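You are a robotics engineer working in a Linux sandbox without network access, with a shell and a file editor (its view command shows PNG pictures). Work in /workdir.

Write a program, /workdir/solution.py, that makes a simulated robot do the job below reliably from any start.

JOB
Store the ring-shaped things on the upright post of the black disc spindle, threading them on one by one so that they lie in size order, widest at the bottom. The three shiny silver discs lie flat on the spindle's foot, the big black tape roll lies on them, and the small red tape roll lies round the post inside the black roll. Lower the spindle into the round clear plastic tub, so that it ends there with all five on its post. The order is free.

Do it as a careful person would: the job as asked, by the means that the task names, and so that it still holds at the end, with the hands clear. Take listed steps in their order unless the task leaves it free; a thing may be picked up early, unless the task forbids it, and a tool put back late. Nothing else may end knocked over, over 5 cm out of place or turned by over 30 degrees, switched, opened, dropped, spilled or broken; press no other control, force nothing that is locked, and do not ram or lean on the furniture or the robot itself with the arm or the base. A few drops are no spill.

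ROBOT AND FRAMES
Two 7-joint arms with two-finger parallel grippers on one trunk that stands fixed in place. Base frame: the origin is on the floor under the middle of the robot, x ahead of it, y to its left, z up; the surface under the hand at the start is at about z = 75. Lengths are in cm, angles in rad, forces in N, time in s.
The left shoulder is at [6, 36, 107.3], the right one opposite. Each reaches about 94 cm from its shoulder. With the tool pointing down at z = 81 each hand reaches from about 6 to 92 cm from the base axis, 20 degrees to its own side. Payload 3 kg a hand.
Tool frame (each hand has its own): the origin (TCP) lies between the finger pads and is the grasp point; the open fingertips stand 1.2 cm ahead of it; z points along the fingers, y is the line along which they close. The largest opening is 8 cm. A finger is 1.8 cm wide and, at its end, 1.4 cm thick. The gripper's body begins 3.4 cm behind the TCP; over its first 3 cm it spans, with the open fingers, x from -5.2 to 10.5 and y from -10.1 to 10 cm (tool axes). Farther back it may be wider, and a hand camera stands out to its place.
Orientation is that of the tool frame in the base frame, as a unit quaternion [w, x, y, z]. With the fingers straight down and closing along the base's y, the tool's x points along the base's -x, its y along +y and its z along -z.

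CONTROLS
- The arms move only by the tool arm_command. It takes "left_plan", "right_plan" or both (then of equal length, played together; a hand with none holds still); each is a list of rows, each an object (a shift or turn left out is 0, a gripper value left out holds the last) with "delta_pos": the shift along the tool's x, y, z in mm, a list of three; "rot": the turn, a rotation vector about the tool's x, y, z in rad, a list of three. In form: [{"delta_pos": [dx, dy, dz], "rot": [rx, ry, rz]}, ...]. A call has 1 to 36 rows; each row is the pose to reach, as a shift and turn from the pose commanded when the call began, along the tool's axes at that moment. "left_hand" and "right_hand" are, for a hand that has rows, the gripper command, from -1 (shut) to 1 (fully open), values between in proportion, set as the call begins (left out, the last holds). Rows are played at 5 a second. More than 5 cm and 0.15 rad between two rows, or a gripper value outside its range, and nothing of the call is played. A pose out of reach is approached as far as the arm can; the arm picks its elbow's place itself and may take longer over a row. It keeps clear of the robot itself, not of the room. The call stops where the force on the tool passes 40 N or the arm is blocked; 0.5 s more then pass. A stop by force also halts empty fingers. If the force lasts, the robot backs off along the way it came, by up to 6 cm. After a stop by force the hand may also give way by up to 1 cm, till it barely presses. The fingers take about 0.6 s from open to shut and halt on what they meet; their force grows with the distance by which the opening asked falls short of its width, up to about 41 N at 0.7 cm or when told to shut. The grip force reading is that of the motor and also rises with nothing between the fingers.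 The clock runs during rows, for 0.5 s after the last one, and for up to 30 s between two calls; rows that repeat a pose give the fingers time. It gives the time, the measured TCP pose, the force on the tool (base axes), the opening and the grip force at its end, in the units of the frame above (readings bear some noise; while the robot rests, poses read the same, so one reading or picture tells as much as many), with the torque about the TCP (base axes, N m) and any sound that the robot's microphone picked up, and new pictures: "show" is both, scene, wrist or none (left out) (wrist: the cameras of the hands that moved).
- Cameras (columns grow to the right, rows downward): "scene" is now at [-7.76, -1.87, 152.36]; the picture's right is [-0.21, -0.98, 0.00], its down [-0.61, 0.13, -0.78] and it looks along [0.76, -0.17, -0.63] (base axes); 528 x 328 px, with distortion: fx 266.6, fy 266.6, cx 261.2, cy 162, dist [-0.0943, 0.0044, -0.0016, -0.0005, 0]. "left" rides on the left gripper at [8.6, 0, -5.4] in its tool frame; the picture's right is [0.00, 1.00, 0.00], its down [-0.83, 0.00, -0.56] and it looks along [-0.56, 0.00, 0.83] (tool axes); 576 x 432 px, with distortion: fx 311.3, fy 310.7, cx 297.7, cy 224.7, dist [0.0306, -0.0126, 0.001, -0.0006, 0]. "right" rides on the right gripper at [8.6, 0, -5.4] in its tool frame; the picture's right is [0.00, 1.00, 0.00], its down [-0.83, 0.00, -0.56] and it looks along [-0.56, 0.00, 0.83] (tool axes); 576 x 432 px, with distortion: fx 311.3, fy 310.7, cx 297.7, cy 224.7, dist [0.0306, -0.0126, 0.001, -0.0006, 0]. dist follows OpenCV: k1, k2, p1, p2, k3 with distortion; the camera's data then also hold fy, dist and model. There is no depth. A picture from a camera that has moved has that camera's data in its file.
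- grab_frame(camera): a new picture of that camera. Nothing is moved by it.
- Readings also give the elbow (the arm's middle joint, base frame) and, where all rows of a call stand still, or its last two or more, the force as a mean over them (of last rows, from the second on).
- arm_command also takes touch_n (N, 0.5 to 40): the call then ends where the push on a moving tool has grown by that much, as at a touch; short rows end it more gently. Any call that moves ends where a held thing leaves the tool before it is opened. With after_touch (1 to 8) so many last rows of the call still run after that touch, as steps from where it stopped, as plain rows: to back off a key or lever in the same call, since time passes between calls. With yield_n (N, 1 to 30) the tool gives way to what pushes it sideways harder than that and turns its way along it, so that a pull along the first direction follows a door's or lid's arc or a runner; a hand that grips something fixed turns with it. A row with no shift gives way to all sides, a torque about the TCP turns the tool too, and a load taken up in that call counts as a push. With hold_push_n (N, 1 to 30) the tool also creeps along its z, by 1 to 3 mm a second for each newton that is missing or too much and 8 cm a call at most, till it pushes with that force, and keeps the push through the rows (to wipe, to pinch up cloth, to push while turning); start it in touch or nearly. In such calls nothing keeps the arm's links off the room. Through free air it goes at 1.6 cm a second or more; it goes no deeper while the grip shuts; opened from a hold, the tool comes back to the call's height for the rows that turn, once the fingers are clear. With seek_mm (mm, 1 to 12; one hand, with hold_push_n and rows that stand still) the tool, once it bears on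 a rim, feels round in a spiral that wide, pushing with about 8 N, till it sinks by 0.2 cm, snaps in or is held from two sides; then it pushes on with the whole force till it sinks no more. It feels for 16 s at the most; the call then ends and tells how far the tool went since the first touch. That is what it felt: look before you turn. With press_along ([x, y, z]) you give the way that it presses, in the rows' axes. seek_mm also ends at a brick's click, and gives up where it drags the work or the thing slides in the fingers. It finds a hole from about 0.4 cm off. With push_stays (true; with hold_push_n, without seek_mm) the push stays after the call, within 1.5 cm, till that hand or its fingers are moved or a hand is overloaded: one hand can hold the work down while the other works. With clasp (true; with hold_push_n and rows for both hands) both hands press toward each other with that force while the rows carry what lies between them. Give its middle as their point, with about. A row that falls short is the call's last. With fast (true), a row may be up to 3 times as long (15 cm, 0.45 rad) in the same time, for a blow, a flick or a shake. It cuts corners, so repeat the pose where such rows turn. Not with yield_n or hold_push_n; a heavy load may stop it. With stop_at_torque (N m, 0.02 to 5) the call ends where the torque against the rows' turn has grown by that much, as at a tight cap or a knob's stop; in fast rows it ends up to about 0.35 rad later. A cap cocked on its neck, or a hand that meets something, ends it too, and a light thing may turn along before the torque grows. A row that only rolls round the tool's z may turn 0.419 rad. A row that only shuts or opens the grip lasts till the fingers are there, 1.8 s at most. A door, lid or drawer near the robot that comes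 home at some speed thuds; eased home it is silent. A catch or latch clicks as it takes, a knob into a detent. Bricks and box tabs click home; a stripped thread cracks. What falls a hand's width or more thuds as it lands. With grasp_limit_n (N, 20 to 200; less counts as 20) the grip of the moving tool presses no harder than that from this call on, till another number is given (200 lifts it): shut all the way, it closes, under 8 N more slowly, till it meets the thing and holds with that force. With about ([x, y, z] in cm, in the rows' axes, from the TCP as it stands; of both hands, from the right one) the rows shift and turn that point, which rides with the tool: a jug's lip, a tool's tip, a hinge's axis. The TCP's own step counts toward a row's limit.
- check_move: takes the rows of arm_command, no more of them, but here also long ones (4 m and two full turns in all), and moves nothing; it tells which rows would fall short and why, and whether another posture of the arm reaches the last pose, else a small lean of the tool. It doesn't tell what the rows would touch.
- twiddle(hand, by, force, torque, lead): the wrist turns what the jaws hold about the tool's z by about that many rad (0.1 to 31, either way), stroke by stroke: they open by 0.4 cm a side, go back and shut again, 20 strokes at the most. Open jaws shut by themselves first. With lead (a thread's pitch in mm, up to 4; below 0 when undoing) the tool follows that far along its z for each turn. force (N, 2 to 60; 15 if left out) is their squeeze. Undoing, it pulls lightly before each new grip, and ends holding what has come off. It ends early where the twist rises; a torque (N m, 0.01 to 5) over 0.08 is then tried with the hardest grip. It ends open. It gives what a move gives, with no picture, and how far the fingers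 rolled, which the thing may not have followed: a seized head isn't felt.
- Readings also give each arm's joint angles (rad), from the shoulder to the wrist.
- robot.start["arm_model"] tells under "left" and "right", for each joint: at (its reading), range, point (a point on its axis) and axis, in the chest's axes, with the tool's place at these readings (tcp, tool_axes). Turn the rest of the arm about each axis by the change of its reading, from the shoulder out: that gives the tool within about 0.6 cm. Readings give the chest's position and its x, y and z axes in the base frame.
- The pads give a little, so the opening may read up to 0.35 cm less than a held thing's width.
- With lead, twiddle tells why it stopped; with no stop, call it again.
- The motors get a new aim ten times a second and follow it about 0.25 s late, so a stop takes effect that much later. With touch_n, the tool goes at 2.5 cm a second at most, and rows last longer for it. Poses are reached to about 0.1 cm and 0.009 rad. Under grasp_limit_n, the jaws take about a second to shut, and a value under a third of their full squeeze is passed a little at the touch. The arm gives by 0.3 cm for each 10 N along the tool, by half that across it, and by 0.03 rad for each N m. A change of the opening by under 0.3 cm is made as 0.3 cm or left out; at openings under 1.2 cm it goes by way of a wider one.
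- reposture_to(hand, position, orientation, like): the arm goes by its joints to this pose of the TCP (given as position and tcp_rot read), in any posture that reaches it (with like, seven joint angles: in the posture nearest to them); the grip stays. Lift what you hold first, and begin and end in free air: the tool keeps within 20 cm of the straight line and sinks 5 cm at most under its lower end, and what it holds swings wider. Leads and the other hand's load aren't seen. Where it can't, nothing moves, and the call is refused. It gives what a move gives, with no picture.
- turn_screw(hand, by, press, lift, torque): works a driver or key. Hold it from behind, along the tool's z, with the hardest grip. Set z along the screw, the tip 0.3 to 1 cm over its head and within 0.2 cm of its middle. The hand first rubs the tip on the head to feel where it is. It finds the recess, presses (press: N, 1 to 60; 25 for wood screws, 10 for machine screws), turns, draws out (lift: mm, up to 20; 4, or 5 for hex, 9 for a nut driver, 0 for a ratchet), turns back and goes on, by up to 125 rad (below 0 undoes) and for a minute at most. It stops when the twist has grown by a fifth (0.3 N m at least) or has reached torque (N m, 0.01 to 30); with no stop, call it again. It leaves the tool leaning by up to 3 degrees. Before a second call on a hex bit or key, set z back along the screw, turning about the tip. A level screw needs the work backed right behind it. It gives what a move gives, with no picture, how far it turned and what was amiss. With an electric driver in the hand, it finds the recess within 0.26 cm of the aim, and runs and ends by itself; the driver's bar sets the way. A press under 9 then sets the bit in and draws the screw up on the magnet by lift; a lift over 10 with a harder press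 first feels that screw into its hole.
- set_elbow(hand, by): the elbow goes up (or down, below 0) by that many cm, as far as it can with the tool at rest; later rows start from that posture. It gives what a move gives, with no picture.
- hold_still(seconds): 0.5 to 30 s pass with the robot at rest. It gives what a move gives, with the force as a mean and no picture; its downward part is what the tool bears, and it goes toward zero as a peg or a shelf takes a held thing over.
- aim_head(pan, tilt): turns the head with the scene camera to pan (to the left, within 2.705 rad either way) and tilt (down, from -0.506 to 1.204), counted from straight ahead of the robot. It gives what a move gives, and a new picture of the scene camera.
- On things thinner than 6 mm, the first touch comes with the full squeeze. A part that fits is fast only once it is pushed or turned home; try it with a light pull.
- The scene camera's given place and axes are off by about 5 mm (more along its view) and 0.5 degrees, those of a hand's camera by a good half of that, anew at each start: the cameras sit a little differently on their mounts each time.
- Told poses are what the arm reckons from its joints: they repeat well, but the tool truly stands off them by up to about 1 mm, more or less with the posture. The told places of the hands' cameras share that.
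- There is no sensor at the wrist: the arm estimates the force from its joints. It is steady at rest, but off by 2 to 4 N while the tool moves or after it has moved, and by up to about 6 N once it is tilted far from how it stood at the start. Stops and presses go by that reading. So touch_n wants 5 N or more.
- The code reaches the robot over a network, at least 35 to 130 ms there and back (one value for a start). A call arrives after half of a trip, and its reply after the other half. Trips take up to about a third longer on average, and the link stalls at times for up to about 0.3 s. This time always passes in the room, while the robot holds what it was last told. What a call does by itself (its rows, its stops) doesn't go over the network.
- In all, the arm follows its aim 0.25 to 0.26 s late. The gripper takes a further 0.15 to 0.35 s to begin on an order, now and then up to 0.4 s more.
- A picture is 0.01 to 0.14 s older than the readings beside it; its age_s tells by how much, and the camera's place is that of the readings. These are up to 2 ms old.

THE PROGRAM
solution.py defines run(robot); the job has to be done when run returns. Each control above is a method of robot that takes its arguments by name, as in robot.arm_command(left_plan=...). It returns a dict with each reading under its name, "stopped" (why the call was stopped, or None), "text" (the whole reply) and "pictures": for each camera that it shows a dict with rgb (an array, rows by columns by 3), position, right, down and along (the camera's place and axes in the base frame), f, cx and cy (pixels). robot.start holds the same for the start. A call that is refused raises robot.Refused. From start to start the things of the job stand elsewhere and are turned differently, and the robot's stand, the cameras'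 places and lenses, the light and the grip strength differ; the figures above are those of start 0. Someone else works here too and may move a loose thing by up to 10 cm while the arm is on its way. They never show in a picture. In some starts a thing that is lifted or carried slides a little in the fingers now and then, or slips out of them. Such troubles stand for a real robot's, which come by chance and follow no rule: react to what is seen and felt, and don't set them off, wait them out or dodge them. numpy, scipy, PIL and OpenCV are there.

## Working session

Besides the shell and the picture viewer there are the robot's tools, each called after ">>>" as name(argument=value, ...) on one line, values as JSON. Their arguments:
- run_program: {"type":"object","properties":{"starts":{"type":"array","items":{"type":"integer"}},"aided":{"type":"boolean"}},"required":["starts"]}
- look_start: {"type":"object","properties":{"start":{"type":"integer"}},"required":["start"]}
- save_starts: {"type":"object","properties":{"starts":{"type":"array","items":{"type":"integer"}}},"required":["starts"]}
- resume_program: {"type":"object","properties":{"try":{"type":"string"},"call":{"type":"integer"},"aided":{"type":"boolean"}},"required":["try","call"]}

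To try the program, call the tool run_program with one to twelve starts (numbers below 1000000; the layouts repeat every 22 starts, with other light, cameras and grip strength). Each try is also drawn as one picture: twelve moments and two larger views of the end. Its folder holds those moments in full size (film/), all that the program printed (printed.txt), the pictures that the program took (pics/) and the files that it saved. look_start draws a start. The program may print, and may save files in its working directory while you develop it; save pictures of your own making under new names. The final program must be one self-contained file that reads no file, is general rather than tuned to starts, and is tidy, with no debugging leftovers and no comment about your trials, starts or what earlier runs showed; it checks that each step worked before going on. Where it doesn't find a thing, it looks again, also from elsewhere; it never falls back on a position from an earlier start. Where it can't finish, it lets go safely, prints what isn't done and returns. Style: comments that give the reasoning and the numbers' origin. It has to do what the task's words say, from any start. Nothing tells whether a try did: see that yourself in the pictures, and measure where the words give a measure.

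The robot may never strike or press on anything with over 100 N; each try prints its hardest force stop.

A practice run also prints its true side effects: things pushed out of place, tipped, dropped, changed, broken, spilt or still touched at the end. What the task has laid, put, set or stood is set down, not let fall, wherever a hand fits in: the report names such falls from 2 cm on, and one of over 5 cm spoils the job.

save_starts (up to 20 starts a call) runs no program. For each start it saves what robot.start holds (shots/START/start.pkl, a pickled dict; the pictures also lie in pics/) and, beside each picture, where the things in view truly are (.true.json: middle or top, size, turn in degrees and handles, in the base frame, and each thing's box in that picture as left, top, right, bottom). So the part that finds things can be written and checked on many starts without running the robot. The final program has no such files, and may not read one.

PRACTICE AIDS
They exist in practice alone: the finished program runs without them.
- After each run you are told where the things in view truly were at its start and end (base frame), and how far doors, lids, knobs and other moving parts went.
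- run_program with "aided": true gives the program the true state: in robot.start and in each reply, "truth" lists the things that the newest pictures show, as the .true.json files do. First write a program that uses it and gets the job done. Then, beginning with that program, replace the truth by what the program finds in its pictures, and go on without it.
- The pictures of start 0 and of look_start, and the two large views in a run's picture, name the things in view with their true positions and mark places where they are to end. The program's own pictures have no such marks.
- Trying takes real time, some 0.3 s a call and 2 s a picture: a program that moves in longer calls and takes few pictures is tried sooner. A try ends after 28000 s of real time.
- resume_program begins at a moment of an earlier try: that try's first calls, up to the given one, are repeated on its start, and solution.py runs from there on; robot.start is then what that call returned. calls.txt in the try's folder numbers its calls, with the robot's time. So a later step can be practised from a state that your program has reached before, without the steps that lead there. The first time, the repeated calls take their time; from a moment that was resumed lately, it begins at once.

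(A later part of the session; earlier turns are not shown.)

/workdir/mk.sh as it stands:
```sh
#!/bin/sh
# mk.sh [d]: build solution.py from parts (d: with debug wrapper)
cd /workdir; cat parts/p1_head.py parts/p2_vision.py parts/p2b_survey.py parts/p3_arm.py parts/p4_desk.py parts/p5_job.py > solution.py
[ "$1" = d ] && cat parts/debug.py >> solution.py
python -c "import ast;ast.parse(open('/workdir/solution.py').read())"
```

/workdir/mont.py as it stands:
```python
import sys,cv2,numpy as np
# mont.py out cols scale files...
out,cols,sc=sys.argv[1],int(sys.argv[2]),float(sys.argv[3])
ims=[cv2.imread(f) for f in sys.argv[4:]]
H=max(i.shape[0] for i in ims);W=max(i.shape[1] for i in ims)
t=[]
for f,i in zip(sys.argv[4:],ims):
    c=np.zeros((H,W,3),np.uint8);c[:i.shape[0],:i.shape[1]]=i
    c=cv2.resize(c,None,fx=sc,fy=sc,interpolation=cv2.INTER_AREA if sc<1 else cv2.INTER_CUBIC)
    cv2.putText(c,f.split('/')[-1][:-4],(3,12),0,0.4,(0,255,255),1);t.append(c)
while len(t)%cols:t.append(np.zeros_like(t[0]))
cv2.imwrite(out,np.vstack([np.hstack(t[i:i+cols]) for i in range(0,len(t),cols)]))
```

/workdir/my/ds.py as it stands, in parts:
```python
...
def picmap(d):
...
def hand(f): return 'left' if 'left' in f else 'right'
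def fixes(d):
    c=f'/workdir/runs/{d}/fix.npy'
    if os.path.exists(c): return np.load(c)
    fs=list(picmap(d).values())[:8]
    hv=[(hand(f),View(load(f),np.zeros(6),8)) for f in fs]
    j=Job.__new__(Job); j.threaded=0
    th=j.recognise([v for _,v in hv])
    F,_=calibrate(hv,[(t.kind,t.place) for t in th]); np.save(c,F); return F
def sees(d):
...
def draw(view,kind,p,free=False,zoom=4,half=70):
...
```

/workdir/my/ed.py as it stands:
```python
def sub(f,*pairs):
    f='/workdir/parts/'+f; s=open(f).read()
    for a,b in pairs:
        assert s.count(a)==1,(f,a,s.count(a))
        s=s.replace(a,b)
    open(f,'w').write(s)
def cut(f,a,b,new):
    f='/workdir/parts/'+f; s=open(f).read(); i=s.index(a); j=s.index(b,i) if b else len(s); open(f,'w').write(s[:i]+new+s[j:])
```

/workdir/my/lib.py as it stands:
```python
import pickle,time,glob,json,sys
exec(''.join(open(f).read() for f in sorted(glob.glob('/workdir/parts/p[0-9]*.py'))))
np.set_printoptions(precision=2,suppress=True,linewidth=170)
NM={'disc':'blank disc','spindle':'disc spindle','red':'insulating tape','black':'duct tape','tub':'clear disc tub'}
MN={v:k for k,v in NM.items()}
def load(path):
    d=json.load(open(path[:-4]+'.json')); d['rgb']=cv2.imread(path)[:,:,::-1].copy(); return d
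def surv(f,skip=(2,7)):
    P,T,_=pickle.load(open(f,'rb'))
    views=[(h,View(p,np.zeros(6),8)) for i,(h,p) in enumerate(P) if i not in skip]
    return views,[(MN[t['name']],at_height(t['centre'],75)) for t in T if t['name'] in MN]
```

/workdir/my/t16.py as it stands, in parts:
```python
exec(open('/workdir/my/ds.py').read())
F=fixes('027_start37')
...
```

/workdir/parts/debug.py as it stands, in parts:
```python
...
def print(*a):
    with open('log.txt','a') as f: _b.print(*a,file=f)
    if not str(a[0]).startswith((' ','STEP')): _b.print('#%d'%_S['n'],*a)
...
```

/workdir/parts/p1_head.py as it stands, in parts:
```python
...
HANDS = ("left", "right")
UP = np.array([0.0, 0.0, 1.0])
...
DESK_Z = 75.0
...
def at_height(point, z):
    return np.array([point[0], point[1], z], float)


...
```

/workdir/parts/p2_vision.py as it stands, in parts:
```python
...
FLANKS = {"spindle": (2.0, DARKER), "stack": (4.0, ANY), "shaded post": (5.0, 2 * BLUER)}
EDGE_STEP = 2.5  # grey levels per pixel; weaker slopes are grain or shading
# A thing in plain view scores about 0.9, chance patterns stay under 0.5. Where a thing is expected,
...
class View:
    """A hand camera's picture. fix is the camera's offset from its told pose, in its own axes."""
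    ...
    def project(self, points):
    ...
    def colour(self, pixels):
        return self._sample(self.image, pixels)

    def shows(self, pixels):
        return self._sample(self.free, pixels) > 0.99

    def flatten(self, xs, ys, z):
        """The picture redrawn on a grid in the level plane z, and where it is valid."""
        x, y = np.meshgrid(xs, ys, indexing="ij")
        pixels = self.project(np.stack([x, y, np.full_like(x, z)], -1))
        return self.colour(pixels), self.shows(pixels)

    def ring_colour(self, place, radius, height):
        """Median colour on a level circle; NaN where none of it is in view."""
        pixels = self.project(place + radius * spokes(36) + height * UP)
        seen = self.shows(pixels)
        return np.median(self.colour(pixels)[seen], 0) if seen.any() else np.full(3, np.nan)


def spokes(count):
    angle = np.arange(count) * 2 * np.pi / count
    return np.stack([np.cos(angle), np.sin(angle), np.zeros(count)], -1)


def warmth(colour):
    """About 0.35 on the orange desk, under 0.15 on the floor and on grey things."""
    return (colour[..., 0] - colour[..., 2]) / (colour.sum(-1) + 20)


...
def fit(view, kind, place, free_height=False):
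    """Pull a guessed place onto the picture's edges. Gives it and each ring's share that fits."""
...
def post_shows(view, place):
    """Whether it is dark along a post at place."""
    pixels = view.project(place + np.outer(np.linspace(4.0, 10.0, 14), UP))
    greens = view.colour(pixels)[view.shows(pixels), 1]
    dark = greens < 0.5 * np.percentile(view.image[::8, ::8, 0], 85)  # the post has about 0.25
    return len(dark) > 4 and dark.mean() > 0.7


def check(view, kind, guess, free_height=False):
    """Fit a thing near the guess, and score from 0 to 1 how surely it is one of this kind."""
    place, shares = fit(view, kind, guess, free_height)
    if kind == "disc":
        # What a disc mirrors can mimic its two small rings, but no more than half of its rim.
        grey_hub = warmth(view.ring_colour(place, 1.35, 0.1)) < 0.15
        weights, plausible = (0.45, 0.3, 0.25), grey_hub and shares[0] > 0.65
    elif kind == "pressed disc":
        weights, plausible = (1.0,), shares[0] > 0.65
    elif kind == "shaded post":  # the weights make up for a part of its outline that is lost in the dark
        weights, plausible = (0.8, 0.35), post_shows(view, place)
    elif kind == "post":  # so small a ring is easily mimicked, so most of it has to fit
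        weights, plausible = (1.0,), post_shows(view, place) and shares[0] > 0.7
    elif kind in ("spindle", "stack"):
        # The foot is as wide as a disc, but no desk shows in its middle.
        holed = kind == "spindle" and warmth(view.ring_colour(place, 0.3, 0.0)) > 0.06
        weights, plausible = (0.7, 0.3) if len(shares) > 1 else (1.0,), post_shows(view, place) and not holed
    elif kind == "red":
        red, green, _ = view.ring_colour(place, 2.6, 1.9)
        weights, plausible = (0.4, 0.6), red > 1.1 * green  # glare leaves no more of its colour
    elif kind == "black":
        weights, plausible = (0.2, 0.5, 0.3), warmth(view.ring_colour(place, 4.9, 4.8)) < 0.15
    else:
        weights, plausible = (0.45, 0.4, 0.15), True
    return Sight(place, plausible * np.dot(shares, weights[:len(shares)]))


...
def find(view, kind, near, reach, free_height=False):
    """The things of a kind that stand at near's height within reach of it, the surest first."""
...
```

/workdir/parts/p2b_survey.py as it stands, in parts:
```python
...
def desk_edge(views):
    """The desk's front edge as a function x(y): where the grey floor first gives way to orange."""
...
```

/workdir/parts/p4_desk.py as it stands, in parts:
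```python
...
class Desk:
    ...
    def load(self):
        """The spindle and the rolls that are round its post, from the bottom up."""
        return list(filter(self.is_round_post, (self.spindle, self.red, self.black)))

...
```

```bash
cd /workdir && cat > my/t17.py <<'E'
exec(open('/workdir/my/ds.py').read())
for d in sys.argv[1:]:
    d=d.split('/')[-1]; F=fixes(d); fs=list(picmap(d).values())[:8]
    views=[View(load(f),F[HANDS.index(hand(f))],8) for f in fs]
    xs, ys = np.arange(25.0, 75.0, 0.1), np.arange(-50.0, 50.0, 1.0); pts=[]; W=[];Fl=[]
    line=desk_edge(views)
    for view in views:
        flat, valid = view.flatten(xs, ys, DESK_Z); w=warmth(flat)
        i=int((line(0)-25)/.1); W+=w[i+8][valid[i+8]].tolist(); Fl+=w[i-15][valid[i-15]].tolist()
        for y, warm, shown in zip(ys, w.T, valid.T):
            first = np.argmax(shown & (warm > 0.17))
            if first > 20 and shown[first - 20:first].all() and xs[first] < view.position[0]: pts.append((y, xs[first]))
    y,x=np.transpose(pts); e=x-line(y)
    print(d,len(e),'in %.2f near %.2f far %.2f'%((abs(e)<.3).mean(),(e<-.3).mean(),(e>.3).mean()),(line(np.array([-20,20]))-2.5)%5,'desk',np.percentile(W,[10,50]),'floor',np.percentile(Fl,[50,90]))
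E
export OMP_NUM_THREADS=1 OPENBLAS_NUM_THREADS=1
python my/t17.py runs/02[12]_* runs/025_start3[03] > my/o1 & python my/t17.py runs/024_* runs/027_* > my/o2; wait; cat my/o1 my/o2
```

```text
021_start2 188 in 0.88 near 0.00 far 0.12 [0.48 0.58] desk [-0.01  0.2 ] floor [0.   0.03]
021_start7 216 in 0.77 near 0.00 far 0.23 [0.52 0.6 ] desk [-0.02  0.22] floor [0.01 0.04]
022_start10 237 in 0.82 near 0.00 far 0.18 [0.44 0.42] desk [0.12 0.24] floor [0.03 0.07]
022_start11 239 in 0.75 near 0.00 far 0.25 [0.43 0.41] desk [0.11 0.23] floor [0.04 0.06]
022_start12 326 in 0.77 near 0.00 far 0.23 [0.37 0.37] desk [0.07 0.22] floor [-0.02  0.01]
022_start13 217 in 0.95 near 0.00 far 0.05 [0.52 0.44] desk [0.07 0.25] floor [0.04 0.08]
022_start14 329 in 0.82 near 0.00 far 0.18 [0.42 0.43] desk [0.06 0.23] floor [0.02 0.06]
022_start15 331 in 0.87 near 0.00 far 0.13 [0.44 0.44] desk [0.07 0.22] floor [-0.    0.02]
022_start8 219 in 0.83 near 0.00 far 0.17 [0.49 0.53] desk [0.02 0.23] floor [0.02 0.05]
022_start9 344 in 0.73 near 0.00 far 0.27 [0.41 0.46] desk [0.05 0.22] floor [-0.01  0.04]
025_start30 222 in 0.72 near 0.00 far 0.28 [0.55 0.6 ] desk [-0.02  0.2 ] floor [-0.02  0.01]
025_start33 241 in 0.78 near 0.00 far 0.22 [0.56 0.44] desk [0.14 0.23] floor [0.01 0.03]
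024_start16 326 in 0.79 near 0.00 far 0.21 [0.35 0.41] desk [0.03 0.23] floor [0.01 0.05]
024_start17 241 in 0.89 near 0.00 far 0.11 [0.42 0.43] desk [0.13 0.23] floor [0.02 0.06]
024_start18 340 in 0.70 near 0.00 far 0.30 [0.41 0.35] desk [0.   0.21] floor [-0.    0.04]
024_start19 328 in 0.88 near 0.00 far 0.12 [0.36 0.39] desk [0.12 0.24] floor [0.03 0.07]
024_start20 317 in 0.66 near 0.00 far 0.34 [0.39 0.34] desk [0.01 0.19] floor [-0.01  0.03]
024_start21 323 in 0.61 near 0.00 far 0.39 [0.44 0.47] desk [-0.    0.18] floor [-0.02  0.02]
024_start22 346 in 0.80 near 0.00 far 0.20 [0.44 0.34] desk [0.06 0.23] floor [0.04 0.08]
024_start23 326 in 0.74 near 0.00 far 0.26 [0.46 0.46] desk [0.06 0.21] floor [-0.    0.04]
024_start24 195 in 0.88 near 0.00 far 0.12 [0.5  0.35] desk [0.01 0.21] floor [0.03 0.05]
024_start25 327 in 0.69 near 0.00 far 0.31 [0.36 0.35] desk [0.02 0.21] floor [0.01 0.05]
027_start37 342 in 0.82 near 0.00 far 0.18 [0.41 0.4 ] desk [0.04 0.23] floor [0.   0.04]
027_start40 333 in 0.80 near 0.00 far 0.20 [0.37 0.22] desk [0.03 0.25] floor [0.04 0.07]
```

```bash
cd /workdir && python - <<'E'
exec(open('my/ed.py').read())
s=open('parts/p2_vision.py').read().replace(')) < 0.15',')) < WARM'); open('parts/p2_vision.py','w').write(s)
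sub('p2_vision.py',
('''"""About 0.35 on the orange desk, under 0.15 on the floor and on grey things."""''','''"""How much red outweighs blue, whatever the brightness."""'''),
('''EDGE_STEP = 2.5''','''WARM = 0.14  # halfway between the warmth of the orange desk (0.22) and that of the grey floor (0.05)
EDGE_STEP = 2.5'''))
sub('p2b_survey.py',('warm > 0.17','warm > WARM'))
E
grep -n WARM parts/p[0-9]*.py | cut -c1-150
cat > my/t18.py <<'E'
exec(open('/workdir/my/ds.py').read())
import collections
S=collections.defaultdict(list)
for d in sys.argv[1:]:
    d=d.split('/')[-1]
    for step,c,kind,p,f,V in sees(d):
        if kind in ('disc','tub','pressed disc'): continue
        v=V()
        if check(v,kind,p,kind in('red','black')).score<.5: continue
        add=lambda k,x:S[k].append((round(float(x),2),d[4:],c))
        if kind=='spindle': add('holed >.06',warmth(v.ring_colour(p,.3,0)))
        if kind=='black': add('black >.14',warmth(v.ring_colour(p,4.9,4.8)))
        if kind=='red': r,g,_=v.ring_colour(p,2.6,1.9); add('g/r >.91',g/r)
        if kind not in('red','black'):
            px=v.project(p+np.outer(np.linspace(4,10,14),UP)); g=v.colour(px)[v.shows(px),1]
            add('post >.5 '+kind,np.percentile(g,72)/np.percentile(v.image[::8,::8,0],85))
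for k,v in S.items(): print(k,len(v),'med',np.median([x[0] for x in v]),sorted(v)[::-1][:4])
E
python my/t18.py runs/02[1247]_* runs/025_start3[03]
```

```text
parts/p2_vision.py:27:WARM = 0.14  # halfway between the warmth of the orange desk (0.22) and that of the grey floor (0.05)
parts/p2_vision.py:190:        grey_hub = warmth(view.ring_colour(place, 1.35, 0.1)) < WARM
parts/p2_vision.py:206:        weights, plausible = (0.2, 0.5, 0.3), warmth(view.ring_colour(place, 4.9, 4.8)) < WARM
parts/p2b_survey.py:59:            first = np.argmax(shown & (warm > WARM))
holed >.06 273 med -0.07 [(0.02, 'start13', 181), (0.0, 'start9', 183), (-0.0, 'start22', 125), (-0.0, 'start22', 74)]
post >.5 spindle 273 med 0.31 [(0.39, 'start9', 102), (0.39, 'start8', 133), (0.39, 'start22', 90), (0.39, 'start20', 76)]
g/r >.91 167 med 0.47 [(0.65, 'start30', 304), (0.64, 'start11', 176), (0.63, 'start30', 340), (0.63, 'start30', 333)]
post >.5 post 48 med 0.29 [(0.41, 'start20', 166), (0.41, 'start18', 165), (0.4, 'start37', 270), (0.39, 'start40', 295)]
black >.14 193 med -0.06 [(0.01, 'start22', 162), (-0.02, 'start40', 295), (-0.02, 'start22', 190), (-0.02, 'start22', 178)]
post >.5 shaded post 80 med 0.23 [(0.29, 'start7', 186), (0.28, 'start25', 188), (0.27, 'start7', 178), (0.27, 'start40', 342)]
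post >.5 stack 32 med 0.26 [(0.38, 'start20', 137), (0.35, 'start23', 138), (0.35, 'start21', 135), (0.35, 'start18', 137)]
```

```bash
cd /workdir && python - <<'E'
exec(open('my/ed.py').read())
sub('p2_vision.py',('# the post has about 0.25',"# it has 0.3 of the desk's red"))
E
./mk.sh && cp solution.py my/final_v1.py
```

```text
(no output)
```

>>> run_program(starts=[200,201,202,203,204,205,206,207,208,209,210,211])

```text
start 200: the program ran to its end; ended at 377 s after 196 calls; force stops 0; side effects: none; picture: runs/032_start200/film.png
truly, at the start (base frame, cm): blank disc middle [59.0, 25.7, 75.1], turned 155.0 degrees; disc spindle middle [72.5, 5.0, 80.5], turned -90.0 degrees; blank disc middle [59.5, 4.0, 75.1], turned -90.0 degrees; blank disc middle [57.5, -9.5, 75.1], turned 87.0 degrees; duct tape middle [71.0, -20.4, 77.4], turned -74.0 degrees; insulating tape middle [78.3, 43.1, 75.9], turned 168.0 degrees; clear disc tub middle [59.2, -37.7, 78.6], turned 162.0 degrees
truly, at the end (base frame, cm): blank disc middle [59.2, -37.4, 76.3], turned 149.0 degrees; disc spindle middle [59.2, -37.4, 80.9], turned -90.0 degrees; blank disc middle [59.2, -37.4, 76.2], turned 88.0 degrees; duct tape middle [59.3, -37.3, 78.7], turned -75.0 degrees; insulating tape middle [59.2, -37.3, 77.3], turned 173.0 degrees; clear disc tub middle [59.1, -37.4, 78.6], turned 162.0 degrees
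truly, parts that move: clock start and pause key slides from 0 (shut) to 2 (open) mm: -0 at the start, -0 to -0 on the way, -0 at the end; clock plus one minute key slides from 0 (shut) to 2 (open) mm: -0 at the start, -0 to -0 on the way, -0 at the end; clock lever turns from -4 (shut) to 4 (open) degrees: 3.5 at the start, 3.5 to 3.5 on the way, 3.5 at the end; clock reset key slides from 0 (shut) to 2 (open) mm: -0 at the start, -0 to -0 on the way, -0 at the end; kitchen scale tare button slides from 0 (shut) to 2 (open) mm: -0 at the start, -0 to -0 on the way, -0 at the end; far chessboard half turns from 180 (shut) to 0 (open) degrees: -0 at the start, -0 to -0 on the way, -0 at the end; carton lid turns from 0 (shut) to 150 (open) degrees: -0 at the start, -0 to -0 on the way, -0 at the end; tester clear key slides from 0 (shut) to 2 (open) mm: -0 at the start, -0 to -0 on the way, -0 at the end
Done: the spindle is in the tub with all five on its post

start 201: the program ran to its end; ended at 377 s after 198 calls; force stops 0; side effects: none; picture: runs/032_start201/film.png
truly, at the start (base frame, cm): blank disc middle [58.8, 26.3, 75.1], turned 76.0 degrees; disc spindle middle [67.5, 0.0, 80.5], turned -90.0 degrees; blank disc middle [54.5, -1.0, 75.1], turned -90.0 degrees; blank disc middle [53.2, -15.2, 75.1], turned 12.0 degrees; duct tape middle [68.6, -18.4, 77.4], turned 179.0 degrees; insulating tape middle [62.5, 39.3, 75.9], turned 22.0 degrees; clear disc tub middle [54.9, -35.9, 78.6], turned -163.0 degrees; spare white queen middle [77.2, 5.5, 76.5], turned -90.0 degrees; wooden piece tray middle [78.2, 8.5, 75.7], turned -86.0 degrees; spare black queen middle [79.7, 4.7, 76.5], turned -90.0 degrees; white rook middle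 [84.6, 19.6, 77.0], turned -98.0 degrees; white knight middle [84.6, 21.1, 77.0], turned 4.0 degrees
truly, at the end (base frame, cm): blank disc middle [54.9, -35.4, 76.3], turned 68.0 degrees; disc spindle middle [55.0, -35.4, 80.9], turned -90.0 degrees; duct tape middle [55.0, -35.3, 78.7], turned 178.0 degrees; insulating tape middle [54.9, -35.4, 77.3], turned 22.0 degrees; clear disc tub middle [54.9, -35.4, 78.6], turned -163.0 degrees
truly, parts that move: clock lever turns from -4 (shut) to 4 (open) degrees: 3.5 at the start, 3.5 to 3.5 on the way, 3.5 at the end; tester ping key slides from 0 (shut) to 2 (open) mm: -0 at the start, -0 to -0 on the way, -0 at the end; tester clear key slides from 0 (shut) to 2 (open) mm: -0 at the start, -0 to -0 on the way, -0 at the end; kitchen scale tare button slides from 0 (shut) to 2 (open) mm: -0 at the start, -0 to -0 on the way, -0 at the end; clock start and pause key slides from 0 (shut) to 2 (open) mm: -0 at the start, -0 to -0 on the way, -0 at the end; clock reset key slides from 0 (shut) to 2 (open) mm: -0 at the start, -0 to -0 on the way, -0 at the end; clock plus one minute key slides from 0 (shut) to 2 (open) mm: -0 at the start, -0 to -0 on the way, -0 at the end; far chessboard half turns from 180 (shut) to 0 (open) degrees: -0 at the start, -0 to -0 on the way, -0 at the end
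Done: the spindle is in the tub with all five on its post

start 202: the program ran to its end; ended at 452 s after 227 calls; force stops 0; side effects: none; picture: runs/032_start202/film.png
truly, at the start (base frame, cm): blank disc middle [62.5, 15.3, 75.1], turned -171.0 degrees; disc spindle middle [67.5, 0.0, 80.5], turned -90.0 degrees; blank disc middle [54.5, -1.0, 75.1], turned -90.0 degrees; blank disc middle [54.5, -17.0, 75.1], turned -90.0 degrees; duct tape middle [67.5, -17.0, 77.4], turned -90.0 degrees; insulating tape middle [63.2, 27.8, 75.9], turned 170.0 degrees; clear disc tub middle [61.2, -39.5, 78.6], turned -61.0 degrees; kitchen scale tare button middle [76.9, -42.5, 76.9], slid to -0.0 (shut 0.0, open 0.2); clock reset key middle [76.5, -20.0, 76.7], slid to -0.0 (shut 0.0, open 0.2); clock plus one minute key middle [76.5, -17.6, 76.7], slid to -0.0 (shut 0.0, open 0.2); clock lever middle [80.8, -17.0, 80.0], turned to 3.5 degrees (shut -4.0, open 4.0); clock start and pause key middle [76.5, -15.2, 76.7], slid to -0.0 (shut 0.0, open 0.2); chess clock middle [79.5, -17.0, 77.3], turned -90.0 degrees; kitchen scale middle [85.5, -37.0, 75.9], turned -90.0 degrees
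truly, at the end (base frame, cm): blank disc middle [61.0, -39.2, 76.3], turned -175.0 degrees; disc spindle middle [61.0, -39.2, 80.9], turned -90.0 degrees; blank disc middle [61.0, -39.1, 76.2], turned -85.0 degrees; duct tape middle [61.1, -39.3, 78.7], turned -89.0 degrees; insulating tape middle [61.1, -39.2, 77.3], turned 169.0 degrees; clear disc tub middle [61.0, -39.2, 78.6], turned -61.0 degrees
truly, parts that move: kitchen scale tare button slides from 0 (shut) to 2 (open) mm: -0 at the start, -0 to -0 on the way, -0 at the end; clock reset key slides from 0 (shut) to 2 (open) mm: -0 at the start, -0 to -0 on the way, -0 at the end; clock plus one minute key slides from 0 (shut) to 2 (open) mm: -0 at the start, -0 to -0 on the way, -0 at the end; clock lever turns from -4 (shut) to 4 (open) degrees: 3.5 at the start, 3.5 to 3.5 on the way, 3.5 at the end; clock start and pause key slides from 0 (shut) to 2 (open) mm: -0 at the start, -0 to -0 on the way, -0 at the end; far chessboard half turns from 180 (shut) to 0 (open) degrees: -0 at the start, -0 to -0 on the way, -0 at the end; tester clear key slides from 0 (shut) to 2 (open) mm: -0 at the start, -0 to -0 on the way, -0 at the end
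Setback: the disc is not where it was expected
Done: the spindle is in the tub with all five on its post

start 203: the program ran to its end; ended at 369 s after 191 calls; force stops 0; side effects: none; picture: runs/032_start203/film.png
truly, at the start (base frame, cm): blank disc middle [49.8, 29.9, 75.1], turned 161.0 degrees; disc spindle middle [62.5, 5.0, 80.5], turned -90.0 degrees; blank disc middle [48.0, 11.3, 75.1], turned -168.0 degrees; blank disc middle [47.3, -2.9, 75.1], turned -90.0 degrees; duct tape middle [62.5, -12.0, 77.4], turned -90.0 degrees; insulating tape middle [65.2, 24.9, 75.9], turned -145.0 degrees; clear disc tub middle [59.9, -27.3, 78.6], turned -13.0 degrees; clock lever middle [75.8, -12.0, 80.0], turned to 3.5 degrees (shut -4.0, open 4.0); clock reset key middle [71.5, -15.0, 76.7], slid to -0.0 (shut 0.0, open 0.2); kitchen scale tare button middle [71.9, -37.5, 76.9], slid to -0.0 (shut 0.0, open 0.2); clock plus one minute key middle [71.5, -12.6, 76.7], slid to -0.0 (shut 0.0, open 0.2); chess clock middle [74.5, -12.0, 77.3], turned -90.0 degrees; clock start and pause key middle [71.5, -10.2, 76.7], slid to -0.0 (shut 0.0, open 0.2); kitchen scale middle [80.5, -32.0, 75.9], turned -90.0 degrees; spare white queen middle [72.2, 10.5, 76.5], turned -90.0 degrees; wooden piece tray middle [73.2, 13.5, 75.7], turned -86.0 degrees
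truly, at the end (base frame, cm): blank disc middle [59.9, -26.8, 76.3], turned 153.0 degrees; disc spindle middle [59.9, -26.8, 80.9], turned -90.0 degrees; duct tape middle [60.0, -26.8, 78.7], turned -90.0 degrees; insulating tape middle [60.0, -26.9, 77.3], turned -146.0 degrees; clear disc tub middle [59.8, -26.9, 78.6], turned -13.0 degrees; kitchen scale tare button middle [71.9, -37.5, 76.9], slid to -0.0 (shut 0.0, open 0.2)
truly, parts that move: clock lever turns from -4 (shut) to 4 (open) degrees: 3.5 at the start, 3.5 to 3.5 on the way, 3.5 at the end; clock reset key slides from 0 (shut) to 2 (open) mm: -0 at the start, -0 to -0 on the way, -0 at the end; kitchen scale tare button slides from 0 (shut) to 2 (open) mm: -0 at the start, -0 to -0 on the way, -0 at the end; clock plus one minute key slides from 0 (shut) to 2 (open) mm: -0 at the start, -0 to -0 on the way, -0 at the end; clock start and pause key slides from 0 (shut) to 2 (open) mm: -0 at the start, -0 to -0 on the way, -0 at the end; tester clear key slides from 0 (shut) to 2 (open) mm: -0 at the start, -0 to -0 on the way, -0 at the end; far chessboard half turns from 180 (shut) to 0 (open) degrees: -0 at the start, -0 to -0 on the way, -0 at the end
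Done: the spindle is in the tub with all five on its post

start 204: the program ran to its end; ended at 381 s after 203 calls; force stops 0; side effects: none; picture: runs/032_start204/film.png
truly, at the start (base frame, cm): blank disc middle [55.9, 30.4, 75.1], turned 111.0 degrees; disc spindle middle [67.5, 10.0, 80.5], turned -90.0 degrees; blank disc middle [53.4, 11.2, 75.1], turned 87.0 degrees; blank disc middle [54.5, -7.0, 75.1], turned -90.0 degrees; duct tape middle [67.5, -7.0, 77.4], turned -90.0 degrees; insulating tape middle [70.8, 49.4, 75.9], turned 112.0 degrees; clear disc tub middle [56.0, -33.5, 78.6], turned 60.0 degrees; clock lever middle [80.8, -7.0, 80.0], turned to 3.5 degrees (shut -4.0, open 4.0); clock reset key middle [76.5, -10.0, 76.7], slid to -0.0 (shut 0.0, open 0.2); clock plus one minute key middle [76.5, -7.6, 76.7], slid to -0.0 (shut 0.0, open 0.2)
truly, at the end (base frame, cm): blank disc middle [56.1, -33.1, 76.3], turned 104.0 degrees; disc spindle middle [56.1, -33.1, 80.9], turned -90.0 degrees; blank disc middle [56.1, -33.1, 76.0], turned 87.0 degrees; duct tape middle [56.1, -33.3, 78.7], turned -90.0 degrees; insulating tape middle [56.1, -33.1, 77.3], turned 112.0 degrees; clear disc tub middle [56.0, -33.1, 78.6], turned 60.0 degrees
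truly, parts that move: clock lever turns from -4 (shut) to 4 (open) degrees: 3.5 at the start, 3.5 to 3.5 on the way, 3.5 at the end; clock reset key slides from 0 (shut) to 2 (open) mm: -0 at the start, -0 to -0 on the way, -0 at the end; clock plus one minute key slides from 0 (shut) to 2 (open) mm: -0 at the start, -0 to -0 on the way, -0 at the end; clock start and pause key slides from 0 (shut) to 2 (open) mm: -0 at the start, -0 to -0 on the way, -0 at the end; kitchen scale tare button slides from 0 (shut) to 2 (open) mm: -0 at the start, -0 to -0 on the way, -0 at the end; far chessboard half turns from 180 (shut) to 0 (open) degrees: -0 at the start, -0 to -0 on the way, -0 at the end; carton lid turns from 0 (shut) to 150 (open) degrees: -0 at the start, -0 to -0 on the way, -0 at the end; tester clear key slides from 0 (shut) to 2 (open) mm: -0 at the start, -0 to -0 on the way, -0 at the end
Done: the spindle is in the tub with all five on its post

start 205: the program ran to its end; ended at 493 s after 250 calls; force stops 0; side effects: none; picture: runs/032_start205/film.png
truly, at the start (base frame, cm): blank disc middle [58.2, 11.5, 75.1], turned 91.0 degrees; disc spindle middle [72.5, 0.0, 80.5], turned -90.0 degrees; blank disc middle [58.7, -1.8, 75.1], turned -95.0 degrees; blank disc middle [59.5, -17.0, 75.1], turned -90.0 degrees; duct tape middle [72.5, -17.0, 77.4], turned -90.0 degrees; insulating tape middle [66.3, 36.1, 75.9], turned -9.0 degrees; clear disc tub middle [68.7, -41.1, 78.6], turned -26.0 degrees; clock reset key middle [81.5, -20.0, 76.7], slid to -0.0 (shut 0.0, open 0.2); clock lever middle [85.8, -17.0, 80.0], turned to 3.5 degrees (shut -4.0, open 4.0); clock plus one minute key middle [81.5, -17.6, 76.7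], slid to -0.0 (shut 0.0, open 0.2); clock start and pause key middle [81.5, -15.2, 76.7], slid to -0.0 (shut 0.0, open 0.2); kitchen scale tare button middle [81.9, -42.5, 76.9], slid to -0.0 (shut 0.0, open 0.2); chess clock middle [84.5, -17.0, 77.3], turned -90.0 degrees; wooden piece tray middle [83.2, 8.5, 75.7], turned -86.0 degrees; spare white queen middle [82.2, 5.5, 76.5], turned -90.0 degrees; white rook middle [89.6, 19.6, 77.0], turned -98.0 degrees
truly, at the end (base frame, cm): disc spindle middle [68.7, -40.6, 80.9], turned -90.0 degrees; blank disc middle [68.7, -40.6, 76.3], turned -90.0 degrees; duct tape middle [68.8, -40.5, 78.7], turned -91.0 degrees; insulating tape middle [68.8, -40.6, 77.3], turned -11.0 degrees; clear disc tub middle [68.8, -40.7, 78.6], turned -27.0 degrees
truly, parts that move: clock reset key slides from 0 (shut) to 2 (open) mm: -0 at the start, -0 to -0 on the way, -0 at the end; clock lever turns from -4 (shut) to 4 (open) degrees: 3.5 at the start, 3.5 to 3.5 on the way, 3.5 at the end; clock plus one minute key slides from 0 (shut) to 2 (open) mm: -0 at the start, -0 to -0 on the way, -0 at the end; clock start and pause key slides from 0 (shut) to 2 (open) mm: -0 at the start, -0 to -0 on the way, -0 at the end; kitchen scale tare button slides from 0 (shut) to 2 (open) mm: -0 at the start, -0 to -0 on the way, -0 at the end; far chessboard half turns from 180 (shut) to 0 (open) degrees: -0 at the start, -0 to -0 on the way, -0 at the end; carton lid turns from 0 (shut) to 150 (open) degrees: -0 at the start, -0 to -0 on the way, -0 at the end
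Setback: the pressed disc is not where it was expected
Setback: stopped in row 5 (left hand): the held thing left the tool; the commanded pose is now the measured one
Done: the spindle is in the tub with all five on its post

start 206: the program ran to its end; ended at 395 s after 222 calls; force stops 0; side effects: none; picture: runs/032_start206/film.png
truly, at the start (base frame, cm): blank disc middle [59.5, 20.0, 75.1], turned -90.0 degrees; disc spindle middle [72.5, 5.0, 80.5], turned -90.0 degrees; blank disc middle [59.5, 4.0, 75.1], turned -90.0 degrees; blank disc middle [57.6, -15.4, 75.1], turned 179.0 degrees; duct tape middle [72.6, -14.6, 77.4], turned -8.0 degrees; insulating tape middle [71.5, 27.5, 75.9], turned 37.0 degrees; clear disc tub middle [64.8, -31.4, 78.6], turned -74.0 degrees
truly, at the end (base frame, cm): blank disc middle [64.9, -30.9, 76.3], turned -94.0 degrees; disc spindle middle [64.9, -30.8, 80.9], turned -90.0 degrees; blank disc middle [64.9, -30.8, 76.2], turned -179.0 degrees; duct tape middle [65.0, -30.9, 78.7], turned -8.0 degrees; insulating tape middle [65.0, -30.6, 77.3], turned 40.0 degrees; clear disc tub middle [64.8, -30.9, 78.6], turned -75.0 degrees
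truly, parts that move: clock start and pause key slides from 0 (shut) to 2 (open) mm: -0 at the start, -0 to -0 on the way, -0 at the end; clock plus one minute key slides from 0 (shut) to 2 (open) mm: -0 at the start, -0 to -0 on the way, -0 at the end; clock lever turns from -4 (shut) to 4 (open) degrees: 3.5 at the start, 3.5 to 3.5 on the way, 3.5 at the end; clock reset key slides from 0 (shut) to 2 (open) mm: -0 at the start, -0 to -0 on the way, -0 at the end; kitchen scale tare button slides from 0 (shut) to 2 (open) mm: -0 at the start, -0 to -0 on the way, -0 at the end; far chessboard half turns from 180 (shut) to 0 (open) degrees: -0 at the start, -0 to -0 on the way, -0 at the end; top desk pedestal drawer slides from 0 (shut) to 455 (open) mm: 0 at the start, 0 to 0 on the way, 0 at the end; tester clear key slides from 0 (shut) to 2 (open) mm: -0 at the start, -0 to -0 on the way, -0 at the end
Done: the spindle is in the tub with all five on its post

start 207: the program ran to its end; ended at 397 s after 212 calls; force stops 0; side effects: none; picture: runs/032_start207/film.png
truly, at the start (base frame, cm): blank disc middle [56.8, 21.8, 75.1], turned 91.0 degrees; disc spindle middle [67.5, 5.0, 80.5], turned -90.0 degrees; blank disc middle [54.5, 4.0, 75.1], turned -90.0 degrees; blank disc middle [54.5, -12.0, 75.1], turned -90.0 degrees; duct tape middle [68.1, -13.2, 77.4], turned 4.0 degrees; insulating tape middle [52.5, 33.3, 75.9], turned -104.0 degrees; clear disc tub middle [60.2, -29.1, 78.6], turned -178.0 degrees; clock lever middle [80.8, -12.0, 80.0], turned to 3.5 degrees (shut -4.0, open 4.0); clock reset key middle [76.5, -15.0, 76.7], slid to -0.0 (shut 0.0, open 0.2); clock plus one minute key middle [76.5, -12.6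, 76.7], slid to -0.0 (shut 0.0, open 0.2); kitchen scale tare button middle [76.9, -37.5, 76.9], slid to -0.0 (shut 0.0, open 0.2); clock start and pause key middle [76.5, -10.2, 76.7], slid to -0.0 (shut 0.0, open 0.2); chess clock middle [79.5, -12.0, 77.3], turned -90.0 degrees; kitchen scale middle [85.5, -32.0, 75.9], turned -90.0 degrees; spare white queen middle [77.2, 10.5, 76.5], turned -90.0 degrees; wooden piece tray middle [78.2, 13.5, 75.7], turned -86.0 degrees
truly, at the end (base frame, cm): blank disc middle [60.0, -28.7, 76.3], turned 84.0 degrees; disc spindle middle [60.0, -28.7, 80.9], turned -90.0 degrees; duct tape middle [60.0, -28.6, 78.7], turned 4.0 degrees; insulating tape middle [60.1, -28.7, 77.3], turned -104.0 degrees; clear disc tub middle [60.0, -28.7, 78.6], turned -179.0 degrees
truly, parts that move: clock lever turns from -4 (shut) to 4 (open) degrees: 3.5 at the start, 3.5 to 3.5 on the way, 3.5 at the end; clock reset key slides from 0 (shut) to 2 (open) mm: -0 at the start, -0 to -0 on the way, -0 at the end; clock plus one minute key slides from 0 (shut) to 2 (open) mm: -0 at the start, -0 to -0 on the way, -0 at the end; kitchen scale tare button slides from 0 (shut) to 2 (open) mm: -0 at the start, -0 to -0 on the way, -0 at the end; clock start and pause key slides from 0 (shut) to 2 (open) mm: -0 at the start, -0 to -0 on the way, -0 at the end; far chessboard half turns from 180 (shut) to 0 (open) degrees: -0 at the start, -0 to -0 on the way, -0 at the end; tester ping key slides from 0 (shut) to 2 (open) mm: -0 at the start, -0 to -0 on the way, -0 at the end; tester clear key slides from 0 (shut) to 2 (open) mm: -0 at the start, -0 to -0 on the way, -0 at the end
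Done: the spindle is in the tub with all five on its post

start 208: the program ran to its end; ended at 423 s after 221 calls; force stops 0; side effects: none; picture: runs/032_start208/film.png
truly, at the start (base frame, cm): blank disc middle [60.8, 29.2, 75.1], turned 113.0 degrees; disc spindle middle [72.5, 5.0, 80.5], turned -90.0 degrees; blank disc middle [59.5, 4.0, 75.1], turned -90.0 degrees; blank disc middle [59.5, -12.0, 75.1], turned -90.0 degrees; duct tape middle [72.5, -12.0, 77.4], turned -90.0 degrees; insulating tape middle [76.0, 46.6, 75.9], turned -9.0 degrees; clear disc tub middle [64.8, -40.5, 78.6], turned -114.0 degrees; kitchen scale tare button middle [81.9, -37.5, 76.9], slid to -0.0 (shut 0.0, open 0.2); clock reset key middle [81.5, -15.0, 76.7], slid to -0.0 (shut 0.0, open 0.2); clock lever middle [85.8, -12.0, 80.0], turned to 3.5 degrees (shut -4.0, open 4.0); clock plus one minute key middle [81.5, -12.6, 76.7], slid to -0.0 (shut 0.0, open 0.2)
truly, at the end (base frame, cm): blank disc middle [64.9, -40.2, 76.3], turned 105.0 degrees; disc spindle middle [64.9, -40.2, 80.9], turned -90.0 degrees; blank disc middle [64.9, -40.2, 76.0], turned -90.0 degrees; blank disc middle [64.9, -40.2, 76.2], turned -89.0 degrees; duct tape middle [65.0, -40.2, 78.7], turned -88.0 degrees; insulating tape middle [65.0, -40.2, 77.3], turned -9.0 degrees; clear disc tub middle [64.8, -40.2, 78.6], turned -114.0 degrees
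truly, parts that move: kitchen scale tare button slides from 0 (shut) to 2 (open) mm: -0 at the start, -0 to -0 on the way, -0 at the end; clock reset key slides from 0 (shut) to 2 (open) mm: -0 at the start, -0 to -0 on the way, -0 at the end; clock lever turns from -4 (shut) to 4 (open) degrees: 3.5 at the start, 3.5 to 3.5 on the way, 3.5 at the end; clock plus one minute key slides from 0 (shut) to 2 (open) mm: -0 at the start, -0 to -0 on the way, -0 at the end; clock start and pause key slides from 0 (shut) to 2 (open) mm: -0 at the start, -0 to -0 on the way, -0 at the end; far chessboard half turns from 180 (shut) to 0 (open) degrees: -0 at the start, -0 to -0 on the way, -0 at the end; carton lid turns from 0 (shut) to 150 (open) degrees: -0 at the start, -0 to -0 on the way, -0 at the end; tester clear key slides from 0 (shut) to 2 (open) mm: -0 at the start, -0 to -0 on the way, -0 at the end
Setback: stopped in row 8 (right hand): the held thing left the tool; the commanded pose is now the measured one
Done: the spindle is in the tub with all five on its post

start 209: the program ran to its end; ended at 391 s after 195 calls; force stops 0; side effects: none; picture: runs/032_start209/film.png
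truly, at the start (base frame, cm): blank disc middle [60.7, 16.7, 75.1], turned 122.0 degrees; disc spindle middle [72.5, 0.0, 80.5], turned -90.0 degrees; blank disc middle [59.5, -1.0, 75.1], turned -90.0 degrees; blank disc middle [59.5, -17.0, 75.1], turned -90.0 degrees; duct tape middle [72.5, -17.0, 77.4], turned -90.0 degrees; insulating tape middle [74.1, 35.6, 75.9], turned 154.0 degrees; clear disc tub middle [65.2, -39.1, 78.6], turned 137.0 degrees; spare white queen middle [82.2, 5.5, 76.5], turned -90.0 degrees; wooden piece tray middle [83.2, 8.5, 75.7], turned -86.0 degrees; spare black queen middle [84.7, 4.7, 76.5], turned -90.0 degrees; white rook middle [89.6, 19.6, 77.0], turned -98.0 degrees; white knight middle [89.6, 21.1, 77.0], turned 4.0 degrees; kitchen scale tare button middle [81.9, -42.5, 76.9], slid to -0.0 (shut 0.0, open 0.2); clock reset key middle [81.5, -20.0, 76.7], slid to -0.0 (shut 0.0, open 0.2); white bishop middle [89.6, 22.7, 77.1], turned -64.0 degrees; white king middle [89.6, 24.2, 77.3], turned -90.0 degrees
truly, at the end (base frame, cm): blank disc middle [65.2, -38.7, 76.2], turned 114.0 degrees; disc spindle middle [65.2, -38.7, 80.9], turned -90.0 degrees; blank disc middle [65.2, -38.7, 76.3], turned -89.0 degrees; duct tape middle [65.3, -38.6, 78.7], turned -91.0 degrees; insulating tape middle [65.3, -38.6, 77.3], turned 153.0 degrees; clear disc tub middle [65.1, -38.7, 78.6], turned 137.0 degrees
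truly, parts that move: kitchen scale tare button slides from 0 (shut) to 2 (open) mm: -0 at the start, -0 to -0 on the way, -0 at the end; clock reset key slides from 0 (shut) to 2 (open) mm: -0 at the start, -0 to -0 on the way, -0 at the end; clock start and pause key slides from 0 (shut) to 2 (open) mm: -0 at the start, -0 to -0 on the way, -0 at the end; clock plus one minute key slides from 0 (shut) to 2 (open) mm: -0 at the start, -0 to -0 on the way, -0 at the end; clock lever turns from -4 (shut) to 4 (open) degrees: 3.5 at the start, 3.5 to 3.5 on the way, 3.5 at the end; far chessboard half turns from 180 (shut) to 0 (open) degrees: -0 at the start, -0 to -0 on the way, -0 at the end; carton lid turns from 0 (shut) to 150 (open) degrees: -0 at the start, -0 to -0 on the way, -0 at the end
Done: the spindle is in the tub with all five on its post

start 210: the program ran to its end; ended at 530 s after 256 calls; force stops 0; side effects: none; picture: runs/032_start210/film.png
truly, at the start (base frame, cm): blank disc middle [50.6, 22.2, 75.1], turned 161.0 degrees; disc spindle middle [62.5, 5.0, 80.5], turned -90.0 degrees; blank disc middle [49.5, 4.0, 75.1], turned -90.0 degrees; blank disc middle [49.5, -12.0, 75.1], turned -90.0 degrees; duct tape middle [61.9, -9.2, 77.4], turned -174.0 degrees; insulating tape middle [56.1, 36.6, 75.9], turned 151.0 degrees; clear disc tub middle [57.8, -39.5, 78.6], turned -104.0 degrees; clock reset key middle [71.5, -15.0, 76.7], slid to -0.0 (shut 0.0, open 0.2); kitchen scale tare button middle [71.9, -37.5, 76.9], slid to -0.0 (shut 0.0, open 0.2); wooden piece tray middle [73.2, 13.5, 75.7], turned -86.0 degrees; spare white queen middle [72.2, 10.5, 76.5], turned -90.0 degrees; white rook middle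 [79.6, 24.6, 77.0], turned -98.0 degrees; clock plus one minute key middle [71.5, -12.6, 76.7], slid to -0.0 (shut 0.0, open 0.2); white knight middle [79.6, 26.1, 77.0], turned 4.0 degrees; clock lever middle [75.8, -12.0, 80.0], turned to 3.5 degrees (shut -4.0, open 4.0); white bishop middle [79.6, 27.7, 77.1], turned -64.0 degrees
truly, at the end (base frame, cm): blank disc middle [57.6, -39.0, 76.3], turned 154.0 degrees; disc spindle middle [57.6, -39.1, 80.9], turned -90.0 degrees; blank disc middle [57.6, -39.0, 76.0], turned -89.0 degrees; blank disc middle [57.6, -39.0, 76.2], turned -90.0 degrees; duct tape middle [57.6, -39.3, 78.7], turned -171.0 degrees; insulating tape middle [57.6, -39.0, 77.3], turned 151.0 degrees; clear disc tub middle [57.7, -39.1, 78.6], turned -105.0 degrees; kitchen scale tare button middle [71.9, -37.5, 76.9], slid to -0.0 (shut 0.0, open 0.2)
truly, parts that move: clock reset key slides from 0 (shut) to 2 (open) mm: -0 at the start, -0 to -0 on the way, -0 at the end; kitchen scale tare button slides from 0 (shut) to 2 (open) mm: -0 at the start, -0 to -0 on the way, -0 at the end; clock plus one minute key slides from 0 (shut) to 2 (open) mm: -0 at the start, -0 to -0 on the way, -0 at the end; clock lever turns from -4 (shut) to 4 (open) degrees: 3.5 at the start, 3.5 to 3.5 on the way, 3.5 at the end; clock start and pause key slides from 0 (shut) to 2 (open) mm: -0 at the start, -0 to -0 on the way, -0 at the end; tester clear key slides from 0 (shut) to 2 (open) mm: -0 at the start, -0 to -0 on the way, -0 at the end; far chessboard half turns from 180 (shut) to 0 (open) degrees: -0 at the start, -0 to -0 on the way, -0 at the end; carton lid turns from 0 (shut) to 150 (open) degrees: -0 at the start, -0 to -0 on the way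, -0 at the end
Setback: the post is not where it was expected
Setback: the post is not where it was expected
Done: the spindle is in the tub with all five on its post

start 211: the program ran to its end; ended at 427 s after 223 calls; force stops 0; side effects: none; picture: runs/032_start211/film.png
truly, at the start (base frame, cm): blank disc middle [61.4, 25.5, 75.1], turned 166.0 degrees; disc spindle middle [72.5, 0.0, 80.5], turned -90.0 degrees; blank disc middle [59.5, -1.0, 75.1], turned -90.0 degrees; blank disc middle [59.5, -17.0, 75.1], turned -90.0 degrees; duct tape middle [72.5, -17.0, 77.4], turned -90.0 degrees; insulating tape middle [75.2, 35.6, 75.9], turned 153.0 degrees; clear disc tub middle [59.3, -36.5, 78.6], turned 11.0 degrees
truly, at the end (base frame, cm): blank disc middle [59.1, -36.2, 76.3], turned 163.0 degrees; disc spindle middle [59.1, -36.2, 80.9], turned -90.0 degrees; duct tape middle [59.0, -36.2, 78.7], turned -91.0 degrees; insulating tape middle [59.1, -36.2, 77.3], turned 154.0 degrees; clear disc tub middle [59.1, -36.2, 78.6], turned 12.0 degrees
truly, parts that move: clock plus one minute key slides from 0 (shut) to 2 (open) mm: -0 at the start, -0 to -0 on the way, -0 at the end; clock reset key slides from 0 (shut) to 2 (open) mm: -0 at the start, -0 to -0 on the way, -0 at the end; clock lever turns from -4 (shut) to 4 (open) degrees: 3.5 at the start, 3.5 to 3.5 on the way, 3.5 at the end; kitchen scale tare button slides from 0 (shut) to 2 (open) mm: -0 at the start, -0 to -0 on the way, -0 at the end; clock start and pause key slides from 0 (shut) to 2 (open) mm: -0 at the start, -0 to -0 on the way, -0 at the end; far chessboard half turns from 180 (shut) to 0 (open) degrees: -0 at the start, -0 to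 -0 on the way, -0 at the end; carton lid turns from 0 (shut) to 150 (open) degrees: -0 at the start, -0 to -0 on the way, -0 at the end
Setback: the disc is not where it was expected
Done: the spindle is in the tub with all five on its post
```

```bash
cd /workdir; ls runs/032_start210/pics/*.png | xargs -n1 basename | tail -38 | tr '\n' ' '; F=($(ls runs/032_start210/pics/*.png)); N=${#F[@]}; python mont.py my/a.png 2 1 ${F[$((N-7))]} ${F[$((N-18))]} ${F[$((N-29))]} ${F[$((N-32))]}
```

```text
148_right.png 153_right.png 155_right.png 157_right.png 163_right.png 172_left.png 178_left.png 187_left.png 192_right.png 196_right.png 203_left.png 205_left.png 207_left.png 209_left.png 214_right.png 216_right.png 218_right.png 220_right.png 223_right.png 226_right.png 230_right.png 237_left.png 239_left.png 241_left.png 243_left.png 248_right.png 250_right.png 252_right.png 254_right.png 257_right.png 260_right.png 264_right.png 274_right.png 277_right.png 281_right.png 285_right.png 287_right.png 294_right.png 
```

View /workdir/my/a.png

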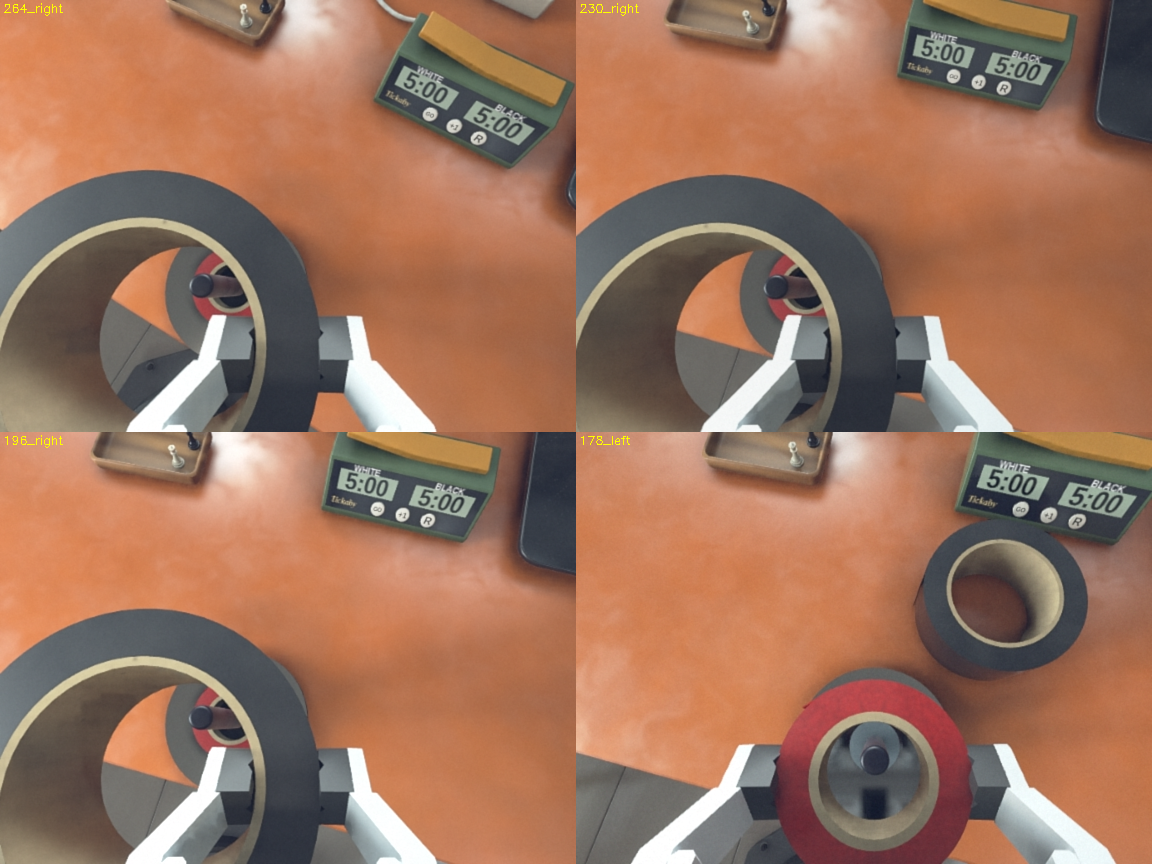

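```bash
cd /workdir && cat >> my/ds.py <<'E'
def pics(d): return sorted([f for f in glob.glob(f'/workdir/runs/{d}/pics/*.png') if '/000_' not in f],key=lambda f:int(f.split('/')[-1].split('_')[0]))
E
sed -i 's/fs=list(picmap(d).values())\[:8\]/fs=pics(d)[:8]/' my/ds.py
cat > my/t19.py <<'E'
exec(open('/workdir/my/ds.py').read())
d='032_start210'; F=fixes(d)
V=lambda n,h,o:View(load(f'runs/{d}/pics/{n}_{h}.png'),F[HANDS.index(h)],o)
v=V(187,'left',8); p=find(v,'stack',at_height(v.position,75)+[8.6,0,0],4)[0].place; print(p)
ims=[]
for n in (196,230,264):
    v=V(n,'right',2.1)
    q,sh=max([fit(v,'post',p+o) for o in [np.zeros(3),*0.6*spokes(6),*0.3*spokes(6)]],key=lambda r:r[1][0])
    px=v.project(q+np.outer(np.linspace(4,10,14),UP)); print(q,sh,v.colour(px)[:,1]/np.percentile(v.image[::8,::8,0],85))
    ims.append(draw(v,'post',q,False,4,48))
cv2.imwrite('my/a.png',np.hstack(ims))
E
python my/t19.py
```

```text
[49.08 -3.11 75.  ]
[49.14 -3.05 75.  ] [np.float64(0.8387096774193549)] [0.28 0.28 0.28 0.28 0.28 0.28 0.28 0.27 0.27 0.26 0.23 0.2  0.23 0.25]
[49.1  -3.04 75.  ] [np.float64(0.8064516129032258)] [0.25 0.25 0.26 0.27 0.28 0.28 0.27 0.28 0.27 0.26 0.22 0.2  0.22 0.24]
[49.12 -3.05 75.  ] [np.float64(0.9032258064516129)] [0.25 0.25 0.25 0.26 0.27 0.28 0.29 0.29 0.28 0.27 0.23 0.2  0.24 0.26]
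```

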